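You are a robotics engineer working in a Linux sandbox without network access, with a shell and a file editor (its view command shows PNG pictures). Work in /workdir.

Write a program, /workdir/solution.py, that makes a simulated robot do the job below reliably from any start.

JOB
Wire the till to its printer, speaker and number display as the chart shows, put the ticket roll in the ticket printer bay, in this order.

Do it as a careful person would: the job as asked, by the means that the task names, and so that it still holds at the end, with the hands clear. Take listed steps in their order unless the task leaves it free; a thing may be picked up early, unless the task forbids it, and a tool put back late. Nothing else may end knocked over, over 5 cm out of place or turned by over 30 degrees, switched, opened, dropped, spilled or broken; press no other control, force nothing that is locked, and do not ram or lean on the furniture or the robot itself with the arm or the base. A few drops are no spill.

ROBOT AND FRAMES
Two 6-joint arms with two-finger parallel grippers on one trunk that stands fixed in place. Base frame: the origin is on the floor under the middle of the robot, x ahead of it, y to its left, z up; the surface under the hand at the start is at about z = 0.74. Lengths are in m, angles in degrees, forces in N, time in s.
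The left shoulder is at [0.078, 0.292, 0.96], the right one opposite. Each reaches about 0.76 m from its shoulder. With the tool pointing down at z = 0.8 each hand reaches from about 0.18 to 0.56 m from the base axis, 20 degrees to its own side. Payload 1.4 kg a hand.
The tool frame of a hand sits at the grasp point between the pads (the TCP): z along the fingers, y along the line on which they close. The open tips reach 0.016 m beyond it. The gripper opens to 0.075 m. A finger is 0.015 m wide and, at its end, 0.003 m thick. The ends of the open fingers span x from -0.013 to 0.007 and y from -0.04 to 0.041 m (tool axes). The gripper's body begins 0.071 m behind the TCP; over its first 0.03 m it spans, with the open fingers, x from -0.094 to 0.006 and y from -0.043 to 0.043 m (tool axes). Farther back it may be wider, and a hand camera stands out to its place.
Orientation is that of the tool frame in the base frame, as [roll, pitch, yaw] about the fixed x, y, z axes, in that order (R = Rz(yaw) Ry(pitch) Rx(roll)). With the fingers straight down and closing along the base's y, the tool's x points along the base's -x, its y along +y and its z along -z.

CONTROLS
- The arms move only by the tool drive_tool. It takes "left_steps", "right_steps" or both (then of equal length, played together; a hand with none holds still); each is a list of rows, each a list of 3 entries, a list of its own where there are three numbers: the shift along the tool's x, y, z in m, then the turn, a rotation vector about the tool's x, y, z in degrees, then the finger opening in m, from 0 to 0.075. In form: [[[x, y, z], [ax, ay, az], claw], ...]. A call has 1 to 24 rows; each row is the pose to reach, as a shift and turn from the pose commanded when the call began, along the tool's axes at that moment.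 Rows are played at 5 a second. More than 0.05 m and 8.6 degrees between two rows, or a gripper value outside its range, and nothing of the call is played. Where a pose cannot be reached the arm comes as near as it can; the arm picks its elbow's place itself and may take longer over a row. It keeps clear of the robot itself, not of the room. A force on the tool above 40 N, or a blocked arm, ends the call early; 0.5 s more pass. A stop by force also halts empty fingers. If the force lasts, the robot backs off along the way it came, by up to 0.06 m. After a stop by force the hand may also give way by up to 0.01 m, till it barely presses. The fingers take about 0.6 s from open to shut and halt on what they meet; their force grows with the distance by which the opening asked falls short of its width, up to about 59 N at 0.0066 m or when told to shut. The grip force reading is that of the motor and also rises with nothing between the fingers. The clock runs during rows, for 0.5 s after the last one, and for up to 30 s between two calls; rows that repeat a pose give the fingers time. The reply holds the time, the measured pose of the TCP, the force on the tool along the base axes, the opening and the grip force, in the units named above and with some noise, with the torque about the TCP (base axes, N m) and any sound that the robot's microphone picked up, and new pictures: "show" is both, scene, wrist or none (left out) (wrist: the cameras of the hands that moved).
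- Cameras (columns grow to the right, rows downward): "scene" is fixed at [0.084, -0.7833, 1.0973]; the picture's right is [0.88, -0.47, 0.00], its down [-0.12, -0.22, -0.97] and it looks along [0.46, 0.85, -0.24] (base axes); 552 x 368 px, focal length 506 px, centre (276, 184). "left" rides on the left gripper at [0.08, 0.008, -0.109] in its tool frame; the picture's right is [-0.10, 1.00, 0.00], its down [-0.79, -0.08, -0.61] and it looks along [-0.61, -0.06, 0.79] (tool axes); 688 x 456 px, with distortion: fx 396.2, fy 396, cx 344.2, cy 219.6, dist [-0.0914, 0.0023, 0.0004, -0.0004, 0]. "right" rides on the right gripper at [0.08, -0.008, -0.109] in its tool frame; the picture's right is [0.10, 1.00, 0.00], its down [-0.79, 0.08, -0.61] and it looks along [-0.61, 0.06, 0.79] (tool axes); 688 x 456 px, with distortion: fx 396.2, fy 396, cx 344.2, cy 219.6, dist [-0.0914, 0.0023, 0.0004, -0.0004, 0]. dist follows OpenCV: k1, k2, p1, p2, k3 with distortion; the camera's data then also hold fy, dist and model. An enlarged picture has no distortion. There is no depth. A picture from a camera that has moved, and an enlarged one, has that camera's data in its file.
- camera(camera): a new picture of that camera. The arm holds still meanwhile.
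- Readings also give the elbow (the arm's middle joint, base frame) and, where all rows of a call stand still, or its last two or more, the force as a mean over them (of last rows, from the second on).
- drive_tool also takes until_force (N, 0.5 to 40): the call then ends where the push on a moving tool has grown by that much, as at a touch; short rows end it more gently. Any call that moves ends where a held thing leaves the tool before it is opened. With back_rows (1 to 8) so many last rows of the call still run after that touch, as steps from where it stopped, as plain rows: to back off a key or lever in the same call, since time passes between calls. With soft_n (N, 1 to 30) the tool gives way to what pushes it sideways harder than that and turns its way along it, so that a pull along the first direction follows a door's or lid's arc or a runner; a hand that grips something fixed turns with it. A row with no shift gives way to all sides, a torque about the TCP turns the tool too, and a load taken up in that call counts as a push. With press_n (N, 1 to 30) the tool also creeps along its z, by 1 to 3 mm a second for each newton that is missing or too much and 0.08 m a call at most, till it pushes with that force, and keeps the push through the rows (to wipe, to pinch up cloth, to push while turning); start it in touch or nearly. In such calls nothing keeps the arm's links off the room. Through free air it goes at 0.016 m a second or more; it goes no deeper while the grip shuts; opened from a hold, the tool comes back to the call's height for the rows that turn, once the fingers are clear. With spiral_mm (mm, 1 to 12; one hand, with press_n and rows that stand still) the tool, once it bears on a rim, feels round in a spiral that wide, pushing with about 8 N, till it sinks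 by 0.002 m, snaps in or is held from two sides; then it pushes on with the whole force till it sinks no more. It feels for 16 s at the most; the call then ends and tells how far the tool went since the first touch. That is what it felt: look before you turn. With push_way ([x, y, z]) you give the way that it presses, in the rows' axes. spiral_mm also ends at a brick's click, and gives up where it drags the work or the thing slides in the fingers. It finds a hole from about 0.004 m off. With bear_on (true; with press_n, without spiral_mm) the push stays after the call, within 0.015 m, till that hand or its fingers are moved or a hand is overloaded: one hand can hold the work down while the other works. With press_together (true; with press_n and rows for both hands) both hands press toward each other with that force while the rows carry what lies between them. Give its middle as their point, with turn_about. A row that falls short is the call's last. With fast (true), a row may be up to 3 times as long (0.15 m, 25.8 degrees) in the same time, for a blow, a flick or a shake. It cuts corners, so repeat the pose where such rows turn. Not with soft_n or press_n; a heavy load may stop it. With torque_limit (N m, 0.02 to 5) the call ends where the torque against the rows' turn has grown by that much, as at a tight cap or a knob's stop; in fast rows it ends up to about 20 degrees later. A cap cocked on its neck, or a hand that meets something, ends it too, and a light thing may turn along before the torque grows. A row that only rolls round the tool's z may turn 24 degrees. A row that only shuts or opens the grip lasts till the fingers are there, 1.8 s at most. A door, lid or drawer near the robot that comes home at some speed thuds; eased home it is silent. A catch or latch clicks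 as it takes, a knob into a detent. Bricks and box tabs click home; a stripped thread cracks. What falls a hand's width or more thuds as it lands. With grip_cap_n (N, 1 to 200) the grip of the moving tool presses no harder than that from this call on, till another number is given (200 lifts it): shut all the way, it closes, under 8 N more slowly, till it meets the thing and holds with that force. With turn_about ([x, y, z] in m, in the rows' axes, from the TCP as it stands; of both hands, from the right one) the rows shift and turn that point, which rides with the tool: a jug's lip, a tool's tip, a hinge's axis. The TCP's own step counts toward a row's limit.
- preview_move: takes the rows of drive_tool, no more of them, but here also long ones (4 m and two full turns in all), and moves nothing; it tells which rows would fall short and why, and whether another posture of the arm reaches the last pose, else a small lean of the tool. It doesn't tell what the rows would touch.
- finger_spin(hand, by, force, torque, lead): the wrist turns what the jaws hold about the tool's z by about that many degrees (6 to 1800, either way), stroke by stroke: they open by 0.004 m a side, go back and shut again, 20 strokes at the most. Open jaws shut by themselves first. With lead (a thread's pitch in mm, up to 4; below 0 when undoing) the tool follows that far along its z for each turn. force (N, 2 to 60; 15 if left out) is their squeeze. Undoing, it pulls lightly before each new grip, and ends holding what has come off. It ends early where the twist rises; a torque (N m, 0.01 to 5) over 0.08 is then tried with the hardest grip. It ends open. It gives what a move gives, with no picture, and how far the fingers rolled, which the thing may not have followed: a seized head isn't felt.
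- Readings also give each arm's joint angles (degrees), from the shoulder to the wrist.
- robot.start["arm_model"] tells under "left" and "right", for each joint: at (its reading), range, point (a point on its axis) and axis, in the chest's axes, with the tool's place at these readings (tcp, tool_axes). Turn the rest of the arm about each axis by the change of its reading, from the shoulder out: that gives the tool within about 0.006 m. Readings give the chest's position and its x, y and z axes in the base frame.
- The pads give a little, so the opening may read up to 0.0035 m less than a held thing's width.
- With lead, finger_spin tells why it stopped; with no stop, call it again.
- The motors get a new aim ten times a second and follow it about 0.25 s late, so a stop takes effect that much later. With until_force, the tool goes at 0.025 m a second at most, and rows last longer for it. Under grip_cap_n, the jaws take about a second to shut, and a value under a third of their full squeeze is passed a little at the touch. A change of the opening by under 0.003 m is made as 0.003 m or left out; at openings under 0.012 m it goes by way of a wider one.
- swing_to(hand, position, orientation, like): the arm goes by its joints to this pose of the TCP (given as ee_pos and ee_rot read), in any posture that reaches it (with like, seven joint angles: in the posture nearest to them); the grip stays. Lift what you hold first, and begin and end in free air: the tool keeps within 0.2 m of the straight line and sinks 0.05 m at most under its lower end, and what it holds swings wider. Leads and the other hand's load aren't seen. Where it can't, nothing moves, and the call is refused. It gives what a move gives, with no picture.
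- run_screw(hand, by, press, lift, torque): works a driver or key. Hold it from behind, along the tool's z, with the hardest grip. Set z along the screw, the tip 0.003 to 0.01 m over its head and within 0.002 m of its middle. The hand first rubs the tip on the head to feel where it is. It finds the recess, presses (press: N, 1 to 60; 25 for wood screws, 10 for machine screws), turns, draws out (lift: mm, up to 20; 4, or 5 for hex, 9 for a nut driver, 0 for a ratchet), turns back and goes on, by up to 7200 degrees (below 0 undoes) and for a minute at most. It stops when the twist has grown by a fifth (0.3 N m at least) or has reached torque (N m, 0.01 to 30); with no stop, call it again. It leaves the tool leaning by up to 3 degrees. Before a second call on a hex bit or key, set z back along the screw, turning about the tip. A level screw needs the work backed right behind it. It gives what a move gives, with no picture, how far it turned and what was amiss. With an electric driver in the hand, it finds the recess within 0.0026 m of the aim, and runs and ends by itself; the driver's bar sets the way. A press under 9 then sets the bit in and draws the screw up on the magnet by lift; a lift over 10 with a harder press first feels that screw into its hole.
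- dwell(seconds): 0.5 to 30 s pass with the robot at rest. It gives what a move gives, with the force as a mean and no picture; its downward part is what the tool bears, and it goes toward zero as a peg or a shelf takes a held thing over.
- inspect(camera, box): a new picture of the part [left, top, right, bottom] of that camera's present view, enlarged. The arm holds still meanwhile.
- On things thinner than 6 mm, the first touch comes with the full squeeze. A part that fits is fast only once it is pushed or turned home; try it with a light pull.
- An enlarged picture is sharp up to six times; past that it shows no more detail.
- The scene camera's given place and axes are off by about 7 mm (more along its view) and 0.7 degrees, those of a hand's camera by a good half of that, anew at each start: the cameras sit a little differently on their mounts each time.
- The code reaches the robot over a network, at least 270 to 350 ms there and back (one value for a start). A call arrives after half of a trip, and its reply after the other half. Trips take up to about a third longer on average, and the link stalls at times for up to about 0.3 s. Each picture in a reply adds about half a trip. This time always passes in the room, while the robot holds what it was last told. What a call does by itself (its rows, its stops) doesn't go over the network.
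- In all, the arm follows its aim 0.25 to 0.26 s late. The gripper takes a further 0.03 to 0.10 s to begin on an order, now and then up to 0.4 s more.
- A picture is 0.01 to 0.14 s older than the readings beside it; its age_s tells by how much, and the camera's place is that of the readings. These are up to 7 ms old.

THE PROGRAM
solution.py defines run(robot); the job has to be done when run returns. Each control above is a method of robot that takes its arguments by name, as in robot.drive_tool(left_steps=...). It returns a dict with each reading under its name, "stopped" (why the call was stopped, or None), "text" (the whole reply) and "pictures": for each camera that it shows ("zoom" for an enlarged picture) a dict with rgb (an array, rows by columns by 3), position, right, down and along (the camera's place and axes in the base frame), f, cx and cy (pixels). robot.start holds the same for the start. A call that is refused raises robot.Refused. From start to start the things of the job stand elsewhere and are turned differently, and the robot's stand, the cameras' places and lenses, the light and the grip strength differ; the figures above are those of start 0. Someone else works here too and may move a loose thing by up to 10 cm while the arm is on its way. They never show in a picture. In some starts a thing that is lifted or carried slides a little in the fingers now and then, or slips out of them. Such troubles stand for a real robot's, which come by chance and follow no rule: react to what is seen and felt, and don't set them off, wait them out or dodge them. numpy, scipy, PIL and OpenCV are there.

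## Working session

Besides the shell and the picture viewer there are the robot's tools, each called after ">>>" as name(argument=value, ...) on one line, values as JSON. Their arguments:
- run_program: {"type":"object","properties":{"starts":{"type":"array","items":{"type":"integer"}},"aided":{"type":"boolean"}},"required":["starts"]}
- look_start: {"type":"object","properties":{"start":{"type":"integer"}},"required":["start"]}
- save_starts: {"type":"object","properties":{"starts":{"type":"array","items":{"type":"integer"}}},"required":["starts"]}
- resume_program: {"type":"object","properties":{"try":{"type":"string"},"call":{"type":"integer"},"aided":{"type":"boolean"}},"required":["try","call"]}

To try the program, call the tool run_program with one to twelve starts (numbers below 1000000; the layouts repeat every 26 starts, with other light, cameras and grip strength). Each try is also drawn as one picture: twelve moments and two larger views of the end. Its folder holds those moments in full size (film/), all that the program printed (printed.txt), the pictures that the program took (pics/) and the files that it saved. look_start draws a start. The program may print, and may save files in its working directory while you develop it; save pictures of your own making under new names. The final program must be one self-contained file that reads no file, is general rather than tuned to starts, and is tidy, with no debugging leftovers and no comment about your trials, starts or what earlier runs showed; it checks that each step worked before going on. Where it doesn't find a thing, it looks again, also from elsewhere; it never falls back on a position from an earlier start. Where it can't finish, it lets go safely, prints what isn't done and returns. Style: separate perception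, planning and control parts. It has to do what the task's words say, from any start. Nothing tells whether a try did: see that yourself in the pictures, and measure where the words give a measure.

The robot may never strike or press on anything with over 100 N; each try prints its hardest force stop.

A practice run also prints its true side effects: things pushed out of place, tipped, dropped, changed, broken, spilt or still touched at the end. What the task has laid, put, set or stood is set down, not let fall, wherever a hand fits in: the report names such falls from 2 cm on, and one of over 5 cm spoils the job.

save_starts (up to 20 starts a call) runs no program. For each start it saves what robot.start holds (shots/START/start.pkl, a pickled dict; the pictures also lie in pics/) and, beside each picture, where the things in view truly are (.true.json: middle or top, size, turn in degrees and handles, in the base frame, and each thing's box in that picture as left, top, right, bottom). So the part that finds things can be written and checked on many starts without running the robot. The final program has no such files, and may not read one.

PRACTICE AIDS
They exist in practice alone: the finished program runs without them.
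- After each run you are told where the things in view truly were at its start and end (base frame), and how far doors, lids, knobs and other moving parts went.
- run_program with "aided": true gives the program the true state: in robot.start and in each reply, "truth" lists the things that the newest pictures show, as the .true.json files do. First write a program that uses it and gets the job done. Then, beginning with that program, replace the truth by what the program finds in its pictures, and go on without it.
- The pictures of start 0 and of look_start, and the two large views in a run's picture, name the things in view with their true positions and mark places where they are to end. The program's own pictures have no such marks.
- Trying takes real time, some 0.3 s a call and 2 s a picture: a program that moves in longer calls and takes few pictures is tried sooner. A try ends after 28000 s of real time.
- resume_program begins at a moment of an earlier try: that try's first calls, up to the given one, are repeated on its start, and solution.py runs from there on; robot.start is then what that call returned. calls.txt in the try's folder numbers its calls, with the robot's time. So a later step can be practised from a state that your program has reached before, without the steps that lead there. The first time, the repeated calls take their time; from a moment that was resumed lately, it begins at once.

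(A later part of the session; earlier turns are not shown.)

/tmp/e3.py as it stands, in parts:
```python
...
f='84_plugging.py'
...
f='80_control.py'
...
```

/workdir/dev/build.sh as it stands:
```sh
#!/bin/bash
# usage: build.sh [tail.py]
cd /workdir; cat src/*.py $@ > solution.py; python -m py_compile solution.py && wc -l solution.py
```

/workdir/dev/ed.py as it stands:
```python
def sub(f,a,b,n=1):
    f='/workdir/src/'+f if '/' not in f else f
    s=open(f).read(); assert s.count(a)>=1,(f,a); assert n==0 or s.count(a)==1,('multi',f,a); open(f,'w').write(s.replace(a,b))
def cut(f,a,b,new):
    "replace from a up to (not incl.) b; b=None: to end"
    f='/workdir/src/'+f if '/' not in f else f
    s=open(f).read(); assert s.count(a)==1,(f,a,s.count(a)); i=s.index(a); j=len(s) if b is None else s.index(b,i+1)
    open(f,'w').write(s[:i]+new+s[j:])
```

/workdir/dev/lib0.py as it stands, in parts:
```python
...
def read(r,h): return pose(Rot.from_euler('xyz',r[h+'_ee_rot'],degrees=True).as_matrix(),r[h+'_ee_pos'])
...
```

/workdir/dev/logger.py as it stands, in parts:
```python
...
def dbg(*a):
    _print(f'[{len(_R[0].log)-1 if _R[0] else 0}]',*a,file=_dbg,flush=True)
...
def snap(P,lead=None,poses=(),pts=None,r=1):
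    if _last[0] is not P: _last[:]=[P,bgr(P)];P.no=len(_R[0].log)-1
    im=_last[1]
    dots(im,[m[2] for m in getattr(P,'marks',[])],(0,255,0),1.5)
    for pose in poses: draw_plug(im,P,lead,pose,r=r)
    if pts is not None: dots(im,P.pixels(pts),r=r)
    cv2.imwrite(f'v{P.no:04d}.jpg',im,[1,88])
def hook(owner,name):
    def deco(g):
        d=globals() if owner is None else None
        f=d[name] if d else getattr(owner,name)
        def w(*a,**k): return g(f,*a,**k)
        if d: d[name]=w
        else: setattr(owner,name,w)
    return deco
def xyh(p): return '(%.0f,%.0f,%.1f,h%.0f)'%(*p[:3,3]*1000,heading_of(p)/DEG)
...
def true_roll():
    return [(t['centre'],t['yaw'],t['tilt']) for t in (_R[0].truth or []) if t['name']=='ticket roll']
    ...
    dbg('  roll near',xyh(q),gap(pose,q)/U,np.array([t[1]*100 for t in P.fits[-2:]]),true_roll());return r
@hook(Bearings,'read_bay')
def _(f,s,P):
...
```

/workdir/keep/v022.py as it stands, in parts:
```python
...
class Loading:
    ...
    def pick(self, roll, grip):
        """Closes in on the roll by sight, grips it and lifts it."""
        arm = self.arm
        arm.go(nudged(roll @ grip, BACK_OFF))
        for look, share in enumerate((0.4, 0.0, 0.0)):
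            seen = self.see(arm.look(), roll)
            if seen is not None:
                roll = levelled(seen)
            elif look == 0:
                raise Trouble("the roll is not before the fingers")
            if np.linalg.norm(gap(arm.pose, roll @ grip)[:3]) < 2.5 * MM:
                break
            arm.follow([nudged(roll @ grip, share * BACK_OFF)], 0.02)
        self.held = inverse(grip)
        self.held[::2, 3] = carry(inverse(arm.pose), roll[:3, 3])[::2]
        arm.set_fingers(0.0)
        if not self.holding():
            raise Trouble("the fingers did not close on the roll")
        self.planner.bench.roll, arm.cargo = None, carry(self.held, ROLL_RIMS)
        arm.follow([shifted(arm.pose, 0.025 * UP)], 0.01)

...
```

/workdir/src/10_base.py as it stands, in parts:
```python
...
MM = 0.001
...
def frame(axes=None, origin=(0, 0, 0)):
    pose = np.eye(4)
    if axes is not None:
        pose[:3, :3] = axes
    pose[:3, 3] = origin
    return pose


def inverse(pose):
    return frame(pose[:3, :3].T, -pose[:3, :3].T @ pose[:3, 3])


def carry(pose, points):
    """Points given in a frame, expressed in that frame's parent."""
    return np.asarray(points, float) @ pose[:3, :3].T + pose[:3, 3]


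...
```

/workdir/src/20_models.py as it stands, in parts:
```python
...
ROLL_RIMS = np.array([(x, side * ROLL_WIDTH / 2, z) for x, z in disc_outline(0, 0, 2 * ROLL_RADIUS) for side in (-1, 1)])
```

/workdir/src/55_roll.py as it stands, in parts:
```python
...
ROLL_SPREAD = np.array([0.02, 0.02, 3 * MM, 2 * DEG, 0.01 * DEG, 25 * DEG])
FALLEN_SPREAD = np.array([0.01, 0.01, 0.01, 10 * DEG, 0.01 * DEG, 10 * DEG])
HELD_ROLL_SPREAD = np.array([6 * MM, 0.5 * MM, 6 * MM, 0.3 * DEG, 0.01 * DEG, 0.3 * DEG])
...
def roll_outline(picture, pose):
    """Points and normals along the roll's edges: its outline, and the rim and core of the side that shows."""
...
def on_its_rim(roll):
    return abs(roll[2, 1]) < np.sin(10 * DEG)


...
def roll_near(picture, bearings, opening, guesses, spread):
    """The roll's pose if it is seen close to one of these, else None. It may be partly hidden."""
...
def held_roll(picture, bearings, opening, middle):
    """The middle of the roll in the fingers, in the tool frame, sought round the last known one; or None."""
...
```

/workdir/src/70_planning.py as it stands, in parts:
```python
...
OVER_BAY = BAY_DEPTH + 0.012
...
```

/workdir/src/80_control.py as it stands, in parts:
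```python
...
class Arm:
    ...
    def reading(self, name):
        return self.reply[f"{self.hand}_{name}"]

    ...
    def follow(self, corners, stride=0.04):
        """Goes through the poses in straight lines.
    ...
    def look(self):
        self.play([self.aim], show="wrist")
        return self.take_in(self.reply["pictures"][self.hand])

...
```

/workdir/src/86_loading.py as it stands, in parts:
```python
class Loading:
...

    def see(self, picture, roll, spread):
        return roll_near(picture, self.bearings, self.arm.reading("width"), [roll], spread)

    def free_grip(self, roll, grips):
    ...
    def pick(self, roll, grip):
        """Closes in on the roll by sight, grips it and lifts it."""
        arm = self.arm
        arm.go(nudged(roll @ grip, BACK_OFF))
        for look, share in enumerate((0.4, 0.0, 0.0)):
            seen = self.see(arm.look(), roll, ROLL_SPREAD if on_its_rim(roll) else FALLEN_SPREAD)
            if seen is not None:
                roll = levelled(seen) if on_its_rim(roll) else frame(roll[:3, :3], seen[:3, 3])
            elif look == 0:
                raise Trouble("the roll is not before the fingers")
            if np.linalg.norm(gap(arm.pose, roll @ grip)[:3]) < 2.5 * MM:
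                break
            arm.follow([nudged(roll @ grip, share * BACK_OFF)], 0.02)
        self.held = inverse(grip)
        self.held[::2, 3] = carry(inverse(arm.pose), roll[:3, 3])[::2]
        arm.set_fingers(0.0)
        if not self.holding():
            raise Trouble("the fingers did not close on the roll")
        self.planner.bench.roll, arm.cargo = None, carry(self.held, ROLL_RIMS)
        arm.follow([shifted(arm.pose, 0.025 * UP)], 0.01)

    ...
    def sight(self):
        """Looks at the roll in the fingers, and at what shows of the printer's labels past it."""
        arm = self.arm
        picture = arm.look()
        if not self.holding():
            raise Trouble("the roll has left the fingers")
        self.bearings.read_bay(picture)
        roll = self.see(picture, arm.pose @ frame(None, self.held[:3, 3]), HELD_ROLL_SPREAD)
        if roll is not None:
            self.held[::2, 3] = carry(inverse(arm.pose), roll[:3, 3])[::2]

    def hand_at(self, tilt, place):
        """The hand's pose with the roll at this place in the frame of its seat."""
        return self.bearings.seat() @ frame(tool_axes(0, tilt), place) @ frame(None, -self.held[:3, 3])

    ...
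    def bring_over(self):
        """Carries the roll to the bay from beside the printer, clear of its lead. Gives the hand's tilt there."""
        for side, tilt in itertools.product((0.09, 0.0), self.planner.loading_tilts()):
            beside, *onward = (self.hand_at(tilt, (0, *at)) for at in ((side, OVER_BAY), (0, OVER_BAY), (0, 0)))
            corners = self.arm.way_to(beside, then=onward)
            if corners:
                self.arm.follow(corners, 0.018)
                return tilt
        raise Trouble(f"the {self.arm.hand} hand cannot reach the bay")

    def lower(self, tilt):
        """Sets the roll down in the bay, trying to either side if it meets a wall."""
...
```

```bash
cd /workdir; cat src/80_control.py src/84_plugging.py
```

```text
# ======================================================================================
# Control
# ======================================================================================

class Trouble(Exception):
    """A step did not work."""


class Hopeless(Trouble):
    """A step is not worth trying again with the same hand."""


class Stalled(Trouble):
    """The arm has stopped against something."""


# N m for each radian by which a joint trails its command.
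STIFFNESS = np.array([300.0, 300.0, 300.0, 13.0, 13.0, 13.0])


class Arm:
    """Moves one hand, in true poses, and looks through its camera."""

    def __init__(self, robot, hand, row, bench):
        self.robot, self.hand = robot, hand
        self.kinematics = Kinematics(robot.start, hand)
        self.bearings = Bearings(self.kinematics, row)
        self.planner = Planner(self.bearings, bench)
        self.opening, self.cargo, self.reply, self.sounds = OPEN, np.zeros((0, 3)), None, ""
        self.note(robot.start)
        self.aim, self.moves_since_stop = self.bearings.read, np.inf
        self.lens = self.take_in(robot.start["pictures"][hand])
        self.lens_on_tool = inverse(self.bearings.read) @ self.lens.read_pose

    def call(self, control, **arguments):
        try:
            return getattr(self.robot, control)(**arguments)
        except self.robot.Refused as refusal:
            raise Trouble(f"the robot refused: {refusal}") from refusal

    def note(self, reply):
        self.reply = reply
        axes = Rotation.from_euler("xyz", self.reading("ee_rot"), degrees=True).as_matrix()
        joints = np.radians(self.reading("joint angles"))[self.kinematics.moving]
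        self.bearings.note_reading(frame(axes, self.reading("ee_pos")), joints)

    def reading(self, name):
        return self.reply[f"{self.hand}_{name}"]

    @property
    def pose(self):
        return self.bearings.tool()

    def rows(self, aims):
        steps = [gap(self.aim, aim) for aim in aims]
        return {f"{self.hand}_steps": [[s[:3].tolist(), np.degrees(s[3:]).tolist(), self.opening] for s in steps]}

    def aim_for(self, joints):
        return self.bearings.slip @ self.kinematics.chain(joints)[0]

    def lag(self):
        """How far each joint trails its command."""
        joints = self.kinematics.solve(inverse(self.bearings.slip) @ self.aim, self.bearings.joints)
        return np.zeros(6) if joints is None else joints - self.bearings.joints

    def strained(self):
        """Whether the hand is farther from its command than friction accounts for."""
        return np.linalg.norm(gap(self.bearings.read, self.aim) * (1, 1, 1, 0.2, 0.2, 0.2)) > 8 * MM

    def play(self, aims, **options):
        """Commands these poses, as they would read, one a row."""
        aims, self.sounds = through(self.aim, aims, 0.048, 8.3 * DEG), ""
        for first in range(0, len(aims), 24):
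            part = aims[first:first + 24]
            self.note(self.call("drive_tool", **self.rows(part), **options))
            self.aim = part[-1]
            self.sounds += " ".join(line for line in self.reply["text"].splitlines() if line.startswith("heard"))
            hitch = self.reply["stopped"] or ("out of reach" in self.reply["text"] and "it fell short")
            if hitch:
                self.note(self.call("dwell", seconds=1.0))
                self.aim, self.moves_since_stop = self.bearings.read, 0
                raise (Stalled if "blocked" in hitch else Trouble)(f"the {self.hand} arm did not get there: {hitch}")

    def follow(self, corners, stride=0.04):
        """Goes through the poses in straight lines.

        A stop leaves the robot's own command known only roughly; it is averaged from where the next moves end.
        """
        path = self.planner.path(through(self.pose, corners, stride))
        if path is None:
            raise Trouble(f"the {self.hand} arm cannot reach")
        lag = 0.0 if self.strained() else 0.5 * self.lag()
        self.play([self.aim_for(joints + lag) for joints in path + path[-1:]])
        self.moves_since_stop += 1
        self.aim = nudged(self.aim, gap(self.aim, self.bearings.read) / self.moves_since_stop)

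    def way_to(self, goal, then=()):
        """Corner poses of a free way to the goal from which the arm can go on through further poses; or None."""
        outside = np.vstack([hand_points(round(self.reading("width"), 3)), self.cargo])
        for corners in itertools.islice(self.planner.routes(goal, outside), 3):
            path = self.planner.path(through(self.pose, [*corners, *then]))
            if path is None:
                continue
            picked = np.unique(np.linspace(0, len(path) - 1, 16).round().astype(int))
            verdict = self.call("preview_move", **self.rows([self.aim_for(path[i]) for i in picked]))["text"]
            if "fall short" not in verdict:
                return corners
            if "no clear posture" in verdict:
                break
        return None

    def go(self, goal, stride=0.04):
        corners = self.way_to(goal)
        if corners is None:
            raise Trouble(f"no free way for the {self.hand} hand")
        self.follow(corners, stride)

    def go_to_any(self, goals):
        """Goes to the first of the poses that has a free way. Tells whether there was one."""
        corners = next(filter(None, map(self.way_to, itertools.islice(goals, 8))), None)
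        if corners:
            self.follow(corners)
        return bool(corners)

    def press(self, pose, point, force):
        """Goes to the pose, bearing with a force (base axes) at a point of the hand.

        The joints are springs, so each is commanded beyond its place by as much as its share of the
        force bends it. The hand then keeps its place and its tilt while it pushes.
        """
        joints = self.planner.joints(pose)
        if joints is None:
            raise Trouble(f"the {self.hand} arm cannot reach")
        force = force @ pose[:3, :3]
        bent = joints + np.r_[force, np.cross(point, force)] @ self.kinematics.motion(joints)[1] / STIFFNESS
        ramp = np.linspace(self.bearings.joints + self.lag(), bent, 5)[1:]
        with suppress(Stalled):
            self.play([self.aim_for(each) for each in (*ramp, bent)])

    def park(self):
        goals = list(self.planner.parkings())
        if all(np.linalg.norm(goal[:3, 3] - self.pose[:3, 3]) > 0.04 for goal in goals) and not self.go_to_any(goals):
            raise Trouble(f"the {self.hand} hand has no way to its resting place")

    def set_fingers(self, opening):
        if opening != self.opening:
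            self.opening = opening
            self.play([self.aim] * 3)

    def look(self):
        self.play([self.aim], show="wrist")
        return self.take_in(self.reply["pictures"][self.hand])

    def look_closely(self, point, times=3.0):
        """An enlarged picture round a point."""
        half = self.lens.size / times / 2
        pixel = self.lens.pixels(point, self.bearings.mounted(self.lens_on_tool))
        middle = np.clip(pixel, half, self.lens.size - half)
        box = np.round(np.r_[middle - half, middle + half]).astype(int).tolist()
        return self.take_in(self.call("inspect", camera=self.hand, box=box)["pictures"]["zoom"])

    def look_at(self, target, distance, headings=()):
        """A picture of a place on the table, or None if the hand cannot get a view of it."""
        if not self.go_to_any(self.planner.views(target, distance, headings)):
            return None
        self.set_fingers(OPEN)
        return self.look()

    def makes_out(self, port, *station):
        """Whether the hand gets to such a view of a port and sees the marks of its device there."""
        return self.go_to_any(self.planner.face_views(port, *station)) \
            and sum(mark[0] == port.device for mark in self.look().marks) >= 5

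    def study(self, port):
        """Measures where a port's device stands, from close by."""
        device, bearings = port.device, self.bearings
        self.set_fingers(OPEN)
        for side in (0, 0, 0.04, -0.04, 0.09, -0.09):
            known = device in bearings.studied or self.makes_out(port, 0.14, 0.1, 10 * DEG, side)
            if (known or device in bearings.found) and self.makes_out(port, 0.1, 0.07, 35 * DEG, side / 4):
                bearings.studied.add(device)
                return self.find_fingertips()
            bearings.forget(device)
        raise Trouble(f"the {self.hand} hand cannot make out the {device}")

    def find_fingertips(self):
        """Makes sure that the camera has seen both fingertips, by holding them before the light till."""
        for height, lead in itertools.product((0.09, 0.1), LEADS):
            if len(self.bearings.tips_seen) < 2 \
                    and self.go_to_any(self.planner.face_views(Port("till", lead), 0.09, height, 35 * DEG)):
                self.look()

    def survey(self, lead, target, distance, headings=()):
        """The loose ends of a lead that show in a view of a place. Also notes where all the leads lie."""
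        picture, bench = self.look_at(target, distance, headings), self.planner.bench
        if picture is None:
            return []
        bench.clutter = {each: lead_points(picture, each) for each in LEADS}
        return loose_ends(picture, lead, self.bearings, bench.filled)

    def take_in(self, data):
        picture = Picture(data)
        picture.marks = self.bearings.observe(picture, self.reading("width"))
        return picture


# How far the arm's links bend, unseen by its readings, for each newton of a push.
GIVE = 0.3 * MM
# How far to the left and up from a socket's middle a plug is aimed, one go after the other.
ASIDES = np.array([(0, 0), (0, 0), (-1.5, 0), (1.5, 0), (0, -1.5), (0, 1.5), (0, 0)]) * MM


class Plugging:
    """One hand's work on the plug for one port."""

    def __init__(self, arm, port):
        self.arm, self.port, self.lead = arm, port, port.lead
        self.planner, self.bearings = arm.planner, arm.bearings
        self.held, self.snapped, self.grips = None, False, []

    @property
    def socket(self):
        return self.bearings.socket(self.port)

    def holding(self):
        return self.arm.opening == 0 and -4 * MM < self.arm.reading("width") - self.lead.width < 1.5 * MM

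    def sightings(self, end, views):
        """What shows of a loose end, where it lies or has slid to, in views given as (behind, away, swing)."""
        def distance(other):
            return np.linalg.norm(other.middle - end.middle)

        for behind, away, swing in views:
            target = carry(level_frame(*end.middle[:2], end.heading), (-behind, 0, self.lead.height / 2))
            seen = self.arm.survey(self.lead, target, away, [end.heading + swing * DEG])
            yield from sorted((other for other in seen if distance(other) < 0.08), key=distance)

    def look_over(self, end):
        """The loose end as seen from close by, or None if its plug does not lie flat and in full view."""
        views = (0, 0.2, 0), (0, 0.24, 35), (0, 0.24, -35)
        return next((seen for seen in self.sightings(end, views) if seen.plug is not None), None)

    def trace(self, end):
        """The course of the cable behind a loose end."""
        views = (0.05, 0.3, 0), (0.08, 0.33, 35), (0.0, 0.33, -35)
        course = next((seen.course for seen in self.sightings(end, views) if len(seen.course) >= 4), None)
        if course is None:
            raise Trouble(f"the {self.lead.colour} plug is not where it was")
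        return course

    def gets_to(self, pose):
        return self.planner.can_grasp(pose) and self.arm.way_to(shifted(pose, HOVER * UP), then=[pose]) is not None

    def prepare(self):
        """Measures the socket and finds the grips with which the hand can bring a plug right home in it."""
        def brings_home(grip):
            return self.arm.way_to(self.socket @ frame(None, (-0.035, 0, 0)) @ grip, then=[self.socket @ grip])

        self.arm.study(self.port)
        self.arm.set_fingers(PLUG_OPENING)
        grips = filter(brings_home, map(plug_grip, self.planner.plugging_tilts(self.port)))
        self.grips = list(itertools.islice(grips, 3))
        if not self.grips:
            raise Hopeless(f"the {self.arm.hand} hand cannot reach the socket of the {self.port.device}")

    def plugging_grip(self, plug):
        """A grip that takes the lying plug and brings it home, or None."""
        return next((grip for grip in self.grips if self.gets_to(plug @ grip)), None)

    def spot_for(self, grip, tail=0.03):
        """A place to lay the plug with this grip, from which it can be taken for plugging in; or None."""
        spots = (spot for spot in self.planner.staging_spots(self.port, tail) if self.planner.can_grasp(spot @ grip))
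        return next((s for s in spots if self.plugging_grip(s) is not None and self.gets_to(s @ grip)), None)

    def grasp(self, plug):
        self.held = inverse(self.arm.pose) @ plug
        self.arm.set_fingers(0.0)
        self.arm.cargo = carry(self.held, box_corners(self.lead.box))

    def release(self):
        self.arm.set_fingers(self.lead.width + 0.014)
        self.held, self.arm.cargo = None, np.zeros((0, 3))

    def pick(self, plug, grip):
        """Closes in on the plug by sight, grips it and lifts it. Tells whether it was there to take."""
        arm = self.arm
        arm.go(shifted(plug @ grip, HOVER * UP))
        plug = plug_near(arm.look(), self.lead, plug)
        if plug is None:
            return False
        arm.follow([shifted(plug @ grip, 0.012 * UP)], 0.02)
        closer = plug_near(arm.look(), self.lead, plug)
        plug = plug if closer is None else closer
        arm.follow([plug @ grip], 0.005)
        if arm.reading("force")[2] > 8:
            arm.follow([shifted(arm.pose, 1.5 * MM * UP)])
        elif np.linalg.norm(gap(arm.pose, plug @ grip)[:3]) > 2.2 * MM:
            arm.follow([plug @ grip])
        self.grasp(plug)
        self.held[1, 3] = 0
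        if not self.holding():
            self.release()
        arm.follow([shifted(arm.pose, HOVER * UP)], 0.015)
        return self.held is not None

    def lay_down(self, spot):
        """Lays the held plug on the table, and gives the loose end that it should then be."""
        arm, pose = self.arm, spot @ inverse(self.held)
        arm.go(shifted(pose, HOVER * UP), 0.025)
        lowest = carry(pose, np.vstack([arm.cargo, finger_end(1, self.lead.width)]))[:, 2].min()
        arm.follow([shifted(pose, UP * (TABLE_Z + 1 * MM - lowest))], 0.015)
        self.release()
        arm.follow([shifted(arm.pose, HOVER * UP)], 0.02)
        return LooseEnd(carry(spot, self.lead.middle), spot)

    def relay(self, plug):
        """Moves a plug that lies badly to a better place. Gives its end there, or None if it cannot be taken."""
        for grip in from_both_ends(plug_grip, self.lead.middle):
            spot = self.spot_for(grip) if self.gets_to(plug @ grip) else None
            if spot is not None:
                return self.lay_down(spot) if self.pick(plug, grip) else None
        return None

    def take_cable(self, place, grip):
        """Closes in on the cable by sight and grips it. Gives the place as it proved to be."""
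        arm = self.arm
        arm.go(shifted(place @ grip, HOVER * UP))
        along, across, _ = carry(inverse(place), lead_points(arm.look(), self.lead)).T
        across = across[(np.abs(along) < 0.008) & (np.abs(across) < 0.025)]
        if not len(across):
            raise Trouble(f"the {self.lead.colour} lead is not below the fingers")
        place = place @ frame(None, (0, np.median(across), 0))
        arm.follow([shifted(place @ grip, HOVER / 2 * UP), place @ grip], 0.008)
        return place

    def tug(self, end):
        """Draws a plug that cannot be taken to a better place by its cable, and gives its end there."""
        holds = self.planner.cable_holds(self.lead, self.trace(end))
        self.arm.set_fingers(PLUG_OPENING)
        for (distance, place), grip in itertools.product(holds, from_both_ends(lead_grip)):
            trailing, drawn = frame(None, (distance, 0, 3 * MM) - self.lead.middle), frame(None, (-0.03, 0, 0.02))
            if self.gets_to(place @ grip) and self.arm.way_to(place @ drawn @ grip):
                spot = self.spot_for(inverse(trailing) @ grip, distance)
                if spot is not None:
                    place = self.take_cable(place, grip)
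                    self.grasp(place @ trailing)
                    self.arm.follow([place @ drawn @ grip], 0.008)
                    return self.lay_down(spot)
        raise Hopeless(f"the {self.arm.hand} hand cannot take the {self.lead.colour} plug")

    def hand_at(self, depth, aside=(0, 0)):
        """The hand's pose with the plug's point so deep in the socket."""
        return self.socket @ frame(None, (depth - self.lead.tip, *aside)) @ inverse(self.held)

    def offset(self):
        """Where the plug's point is in the socket's frame."""
        return carry(inverse(self.socket) @ self.arm.pose @ self.held, self.lead.point)

    def sight(self, wide):
        """Looks at the plug in the fingers and at the socket's label behind it."""
        arm, width = self.arm, self.arm.reading("width")
        if not self.holding():
            raise Trouble(f"the {self.lead.colour} plug has left the fingers")
        if wide:
            self.bearings.glimpse(arm.look(), self.port, width, 7)
        picture = arm.look_closely(carry(arm.pose @ self.held, (0, 0, 0.01)))
        self.bearings.glimpse(picture, self.port, width, 3)
        held = held_plug(picture, self.lead, arm.pose, self.held, width)
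        if held is None:
            raise Trouble(f"the {self.lead.colour} plug has slid in the fingers")
        self.held = held
        if self.planner.hand_room(self.hand_at(self.lead.tip), width) < 4 * MM:
            raise Trouble(f"the {self.lead.colour} plug is held too short to go home")

    def line_up(self, aside):
        for _ in range(3):
            self.arm.follow([self.hand_at(-4 * MM, aside)], 0.01)
            self.sight(wide=False)
            if np.linalg.norm(self.offset()[1:] - aside) < 1.2 * MM:
                return

    def push(self, depth, force, aside=(0, 0)):
        """Pushes along the socket, aiming at this depth. Tells whether the plug has snapped in."""
        self.arm.press(self.hand_at(depth, aside), carry(self.held, self.lead.point), force * self.socket[:3, 0])
        self.snapped = (self.snapped or "snap" in self.arm.sounds) and "pop" not in self.arm.sounds
        return self.snapped

    def enter(self, aside):
        """Slides the plug's tip into the socket. Tells whether it went in, rather than meeting the rim."""
        snapped = any(self.push(depth * MM, force, aside) for depth, force in ((0, 0), (4, 4), (10, 9)))
        return snapped or self.offset()[0] - 9 * GIVE > 5.3 * MM

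    def push_home(self):
        """Pushes harder and harder till the plug snaps in. Tells whether it then stands a light pull."""
        home = self.lead.tip + 1 * MM
        snapped = any(self.push(home, force) for force in range(12, 25, 3))
        holds = snapped and self.push(home, -3) and self.offset()[0] > self.lead.tip - 4 * MM
        for force in (9, 0):
            self.push(home, force)
        return holds

    def leave_plug(self):
        self.release()
        self.planner.bench.filled.add(self.port)
        self.arm.follow([shifted(self.arm.pose, 0.03 * UP - 0.02 * self.socket[:3, 0])], 0.02)

    def insert(self):
        self.arm.go(self.hand_at(-0.02), 0.025)
        self.sight(wide=True)
        for attempt, aside in enumerate(ASIDES, 1):
            self.line_up(aside)
            if (self.enter(aside) or attempt == len(ASIDES)) and self.push_home():
                return self.leave_plug()
            self.push(-8 * MM, 0)
            self.sight(wide=True)
        raise Trouble(f"the {self.lead.colour} plug does not go home")

    def plug_in(self, end):
        """Brings the loose end to lie well, takes its plug and pushes it home."""
        self.prepare()
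        missed = False
        for _ in range(6):
            seen = self.look_over(end)
            if seen is None or missed and np.linalg.norm(seen.middle - end.middle) < 0.015:
                end, missed = self.tug(seen or end), False
                continue
            self.arm.set_fingers(PLUG_OPENING)
            grip = self.plugging_grip(seen.plug)
            if grip is not None and self.pick(seen.plug, grip):
                return self.insert()
            laid = self.relay(seen.plug) if grip is None else None
            end, missed = laid or seen, laid is None
        raise Trouble(f"the {self.lead.colour} plug cannot be brought to lie well")

    def examine(self):
        """How far the plug is seen to stand out of its socket; a view that shows it home settles it."""
        seen = []
        for swing in np.array([0, 30, -30]) * DEG:
            picture = self.arm.look_at(carry(self.socket, self.lead.middle), 0.21, [heading_of(self.socket) + swing])
            out = stands_out(picture, self.lead, self.socket) if picture else None
            if out is not None and out < 2.5 * MM:
                return 0.0
            seen += [] if out is None else [out]
        return min(seen) if len(seen) > 1 else 0.0

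    def push_again(self, out):
        """Takes a plug that stands so far out of its socket and pushes it home."""
        self.planner.bench.filled.discard(self.port)
        self.prepare()
        grip, plug = self.grips[0], self.socket @ frame(None, (-out, 0, 0))
        self.arm.go(shifted(plug @ grip, 0.03 * UP - 0.02 * self.socket[:3, 0]))
        self.arm.follow([plug @ grip], 0.008)
        self.grasp(plug)
        self.push_home()
        self.leave_plug()

    def confirm(self):
        """Looks whether the plug is right home, and sees to it if it stands out."""
        for _ in range(3):
            out = self.examine()
            if out == 0:
                return
            if out == np.inf:
                break
            self.push_again(out)
        self.planner.bench.filled.discard(self.port)
        raise Trouble(f"the {self.lead.colour} plug is not home in the {self.port.device}")

    def let_go(self):
        """After trouble: lays down what is held, or sees to a plug left in the socket, and lifts the hand."""
        arm = self.arm
        at_socket = self.held is not None and np.linalg.norm(self.offset()) < 0.025
        if self.held is not None and arm.reading("width") > 1 * MM and arm.pose[2, 3] > TABLE_Z + 0.03:
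            if at_socket:
                self.push(-0.015, 0)
            spot = self.spot_for(inverse(self.held))
            self.lay_down(self.planner.staging_spots(self.port, 0.0)[0] if spot is None else spot)
        elif at_socket:
            self.leave_plug()
            self.confirm()
        else:
            self.release()
            if arm.pose[2, 3] < TABLE_Z + 0.07:
                arm.follow([shifted(arm.pose, HOVER * UP)], 0.02)
```

```bash
cd /workdir; cat src/90_job.py
```

```text
# ======================================================================================
# The job
# ======================================================================================

def if_possible(action):
    """Does something that the job can go on without."""
    try:
        action()
    except Trouble as trouble:
        print(f"Going on, though {trouble}.")


class Job:
    def __init__(self, robot):
        row, _ = find_row([Picture(data) for data in robot.start["pictures"].values()])
        self.bench, self.setbacks = Bench(), Counter()
        self.arms = [Arm(robot, hand, row, self.bench) for hand in HANDS]

    def use(self, arm):
        """Readies an arm for work: it learns what the other has seen, and the other makes room."""
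        for other in self.arms:
            if other is not arm:
                arm.bearings.learn_from(other.bearings)
                if_possible(other.park)
        return arm

    def arm_for(self, port):
        """The arm to plug into a port: the one that faces it best, till it has failed there a few times."""
        def demerit(arm):
            socket = arm.bearings.socket(port)
            skew = abs(wrapped(heading_of(socket) - arm.planner.azimuth(socket[:3, 3])))
            return not any(arm.planner.plugging_tilts(port)), self.setbacks[arm, port] // 3, skew

        return min(self.arms, key=demerit)

    def find_ends(self, ports):
        """As many loose ends of a lead as it has empty ports, or those that can be found."""
        lead, ends = ports[0].lead, []
        places = ((0.14, 0), (0.24, 0), (0.06, 0), (0.14, 0.15), (0.14, -0.15), (0.32, 0.1), (0.32, -0.1))
        for (back, side), port in itertools.product(places, ports):
            arm = self.use(self.arm_for(port))
            ends += arm.survey(lead, carry(arm.bearings.socket(port), (-back, side, -SOCKET_V * MM)), 0.33)
            ends.sort(key=lambda end: end.plug is None)
            ends = [end for i, end in enumerate(ends)
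                    if all(np.linalg.norm(end.middle - other.middle) > 0.05 for other in ends[:i])]
            if len(ends) >= len(ports):
                break
        if not ends:
            raise Hopeless(f"no loose {lead.colour} plug is to be seen")
        return ends[:len(ports)]

    def pair_up(self, ports, ends):
        """The port to fill next and its loose end, such that the lead's ends move apart and do not cross."""
        def distance(port, end):
            return np.linalg.norm(self.arms[0].bearings.socket(port)[:3, 3] - end.middle)

        if len(ends) < 2:
            return min(ports, key=lambda port: distance(port, ends[0])), ends[0]
        ends = min(ends, ends[::-1], key=lambda two: np.hypot(*map(distance, ports, two)))
        first = int(distance(ports[1], ends[0]) > distance(ports[0], ends[1]))
        return ports[first], ends[first]

    def wire(self, lead):
        """Plugs in both ends of a lead, and looks at them. Tells whether both are home."""
        ports = Port("till", lead), Port(lead.device, lead)
        unconfirmed = list(ports)
        while unconfirmed and all(sum(self.setbacks[arm, port] for arm in self.arms) < 12 for port in ports):
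            empty = [port for port in ports if port not in self.bench.filled]
            port, work = (empty or unconfirmed)[0], None
            try:
                port, end = self.pair_up(empty, self.find_ends(empty)) if empty else (port, None)
                work = Plugging(self.use(self.arm_for(port)), port)
                if empty:
                    work.plug_in(end)
                    print(f"Plugged {port}.")
                    unconfirmed = list(ports)
                else:
                    work.confirm()
                    unconfirmed.remove(port)
            except Trouble as trouble:
                print(f"Trying again, as {trouble}.")
                self.setbacks[self.arm_for(port), port] += 3 if isinstance(trouble, Hopeless) else 1
                if work:
                    if_possible(work.let_go)
        return not unconfirmed

    def roll_arm(self):
        return min(self.arms, key=lambda arm: (not any(arm.planner.loading_tilts()), arm.hand != "left"))

    def find_roll(self):
        """Looks for the roll, first where it was last known to be, and notes its pose."""
        arm, bench = self.use(self.roll_arm()), self.bench
        seat, lumps = arm.bearings.seat(), []
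        last = [] if bench.holder is None else [arm.pose if bench.roll is None else bench.roll, seat]
        views = [((*pose[:2, 3], min(pose[2, 3], seat[2, 3])), 0.25) for pose in last]
        views += [(carry(arm.bearings.device("printer"), (-back, side, ROLL_RADIUS)), 0.34)
                  for side in (0.14, -0.1, 0.3, -0.35) for back in (0.08, -0.02, 0.18, 0.28)]
        while views:
            target, distance = views.pop(0)
            picture = arm.look_at(np.array(target), distance)
            if picture is None:
                continue
            for finder in (roll_on_table, roll_on_printer):
                roll = finder(picture, arm.bearings)
                if roll is not None:
                    bench.clutter = {lead: lead_points(picture, lead) for lead in LEADS}
                    bench.roll, bench.holder = roll, bench.holder if last else roll
                    return roll
            for lump in lumps_on_table(picture, whiteness(picture, arm.bearings), arm.bearings):
                if all(np.linalg.norm(lump - other) > 0.06 for other in lumps):
                    lumps.append(lump)
                    views.insert(0, (lump, 0.25))
        raise Hopeless("the roll is not to be seen")

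    def load_roll(self):
        """Puts the roll in the bay, and looks at it. Tells whether it stands there."""
        setbacks = 0
        while setbacks < 12:
            work = Loading(self.roll_arm())
            try:
                if "printer" not in self.use(work.arm).bearings.studied:
                    work.arm.study(Port("printer", LEADS[0]))
                roll = self.find_roll()
                if is_seated(roll, work.bearings):
                    return True
                setbacks += 1
                work.load(roll)
            except Trouble as trouble:
                print(f"Trying again, as {trouble}.")
                setbacks += 3 if isinstance(trouble, Hopeless) else 1
                if_possible(work.let_go)
        return False


def run(robot):
    """Does the steps in their order, then goes through them once more to see that each still holds."""
    job = Job(robot)
    steps = [(f"wiring the till to the {lead.device}", partial(job.wire, lead)) for lead in LEADS]
    steps.append(("putting the roll in the bay", job.load_roll))
    if_possible(job.find_roll)
    undone = [name for name, _ in itertools.dropwhile(lambda step: step[1](), steps)]
    undone = undone or [name for name, step in steps if not step()]
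    for arm in job.arms:
        if_possible(arm.park)
    print(f"Not done: {', '.join(undone)}." if undone else "The job is done.")
```

```bash
cd /workdir; cat > /tmp/e.py <<'EOF'
exec(open('/workdir/dev/ed.py').read())
sub('86_loading.py','''        roll = self.see(picture, arm.pose @ frame(None, self.held[:3, 3]), HELD_ROLL_SPREAD)
        if roll is not None:
            self.held[::2, 3] = carry(inverse(arm.pose), roll[:3, 3])[::2]
''','''        middle = held_roll(picture, self.bearings, arm.reading("width"), self.held[:3, 3])
        if middle is not None:
            self.held[:3, 3] = middle
            arm.cargo = carry(self.held, ROLL_RIMS)
''')
sub('86_loading.py','''                self.arm.follow(corners, 0.018)
                return tilt
''','''                self.arm.follow(corners, 0.018)
                self.sight()
                self.arm.follow([self.hand_at(tilt, (0, side, OVER_BAY))], 0.015)
                return tilt
''')
sub('86_loading.py','''    def see(self, picture, roll, spread):
        return roll_near(picture, self.bearings, self.arm.reading("width"), [roll], spread)
''','''    def see(self, picture, roll):
        spread = ROLL_SPREAD if on_its_rim(roll) else FALLEN_SPREAD
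        return roll_near(picture, self.bearings, self.arm.reading("width"), [roll], spread)
''')
sub('86_loading.py','self.see(arm.look(), roll, ROLL_SPREAD if on_its_rim(roll) else FALLEN_SPREAD)','self.see(arm.look(), roll)')
sub('/workdir/dev/logger.py','''@hook(Bearings,'read_bay')''','''@hook(None,'held_roll')
def _(f,P,B,w,m):
    m0=m.copy();P.fits=[];r=f(P,B,w,m);q,sh=max(P.fits,key=lambda t:t[1]);snap(P,pts=carry(q,roll_outline(P,q)[0]))
    dbg('  held roll',None if r is None else (r-m0)/MM,len(P.fits),'%.2f'%sh,xyh(q),true_roll());return r
@hook(Bearings,'read_bay')''')
EOF
python /tmp/e.py; dev/build.sh dev/logger.py; cat dev/stats.py; ls runs | tail -30
```

```text
2394 solution.py
import re,sys,glob,numpy as np
np.set_printoptions(suppress=True,precision=1,linewidth=200)
F=[];SN=[]
for pat in sys.argv[1:]:
  for f in sorted(glob.glob(f'/workdir/runs/{pat}*/debug.txt')):
    run=f.split('/')[-2];first=False;lines=open(f).read().split('\n');out=[]
    for i,l in enumerate(lines):
        if ' picked w' in l: first=True
        m=re.match(r'\[(\d+)\]   held \[(.*?)\] (\S+)',l)
        if m:
            v=np.array(m[2].split(),float)
            if first: F.append(v)
            if np.abs(v[:3]).max()>(4.5 if first else 2.5) or np.abs(v[3:]).max()>3.5: out.append(f"{m[1]}{'F' if first else ''}{v}")
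            first=False
        if 'snap' in l: SN.append(int(re.search(r'(\d+)N',lines[i+1])[1]) if 'PUSH' in lines[i+1] else -1)
        if '!' in l and 'snap' not in l: out.append(l.strip()[:110])
        if 'Trying' in l or 'Going on' in l or 'TUG' in l or 'held None' in l or 'near None' in l or 'Not done' in l or 'RESEAT' in l: out.append(l.strip()[:90])
        if re.search(r'PUSH.* 20 ->',l): out.append(l.split()[0]+'spiral')
    print(run,' | '.join(out))
F=np.array(F);print('first sight',F.mean(0),F.std(0));print('snap',np.unique(SN,return_counts=True))
025_start21
025_start5
026_start21
027_start0
027_start3
027_start9
028_start40
028_start41
028_start42
028_start43
028_start44
028_start45
028_start46
028_start47
028_start49
028_start50
028_start51
028_start52
029_start53
029_start54
029_start55
029_start56
029_start57
029_start58
029_start59
029_start60
029_start61
029_start62
029_start63
029_start64
```

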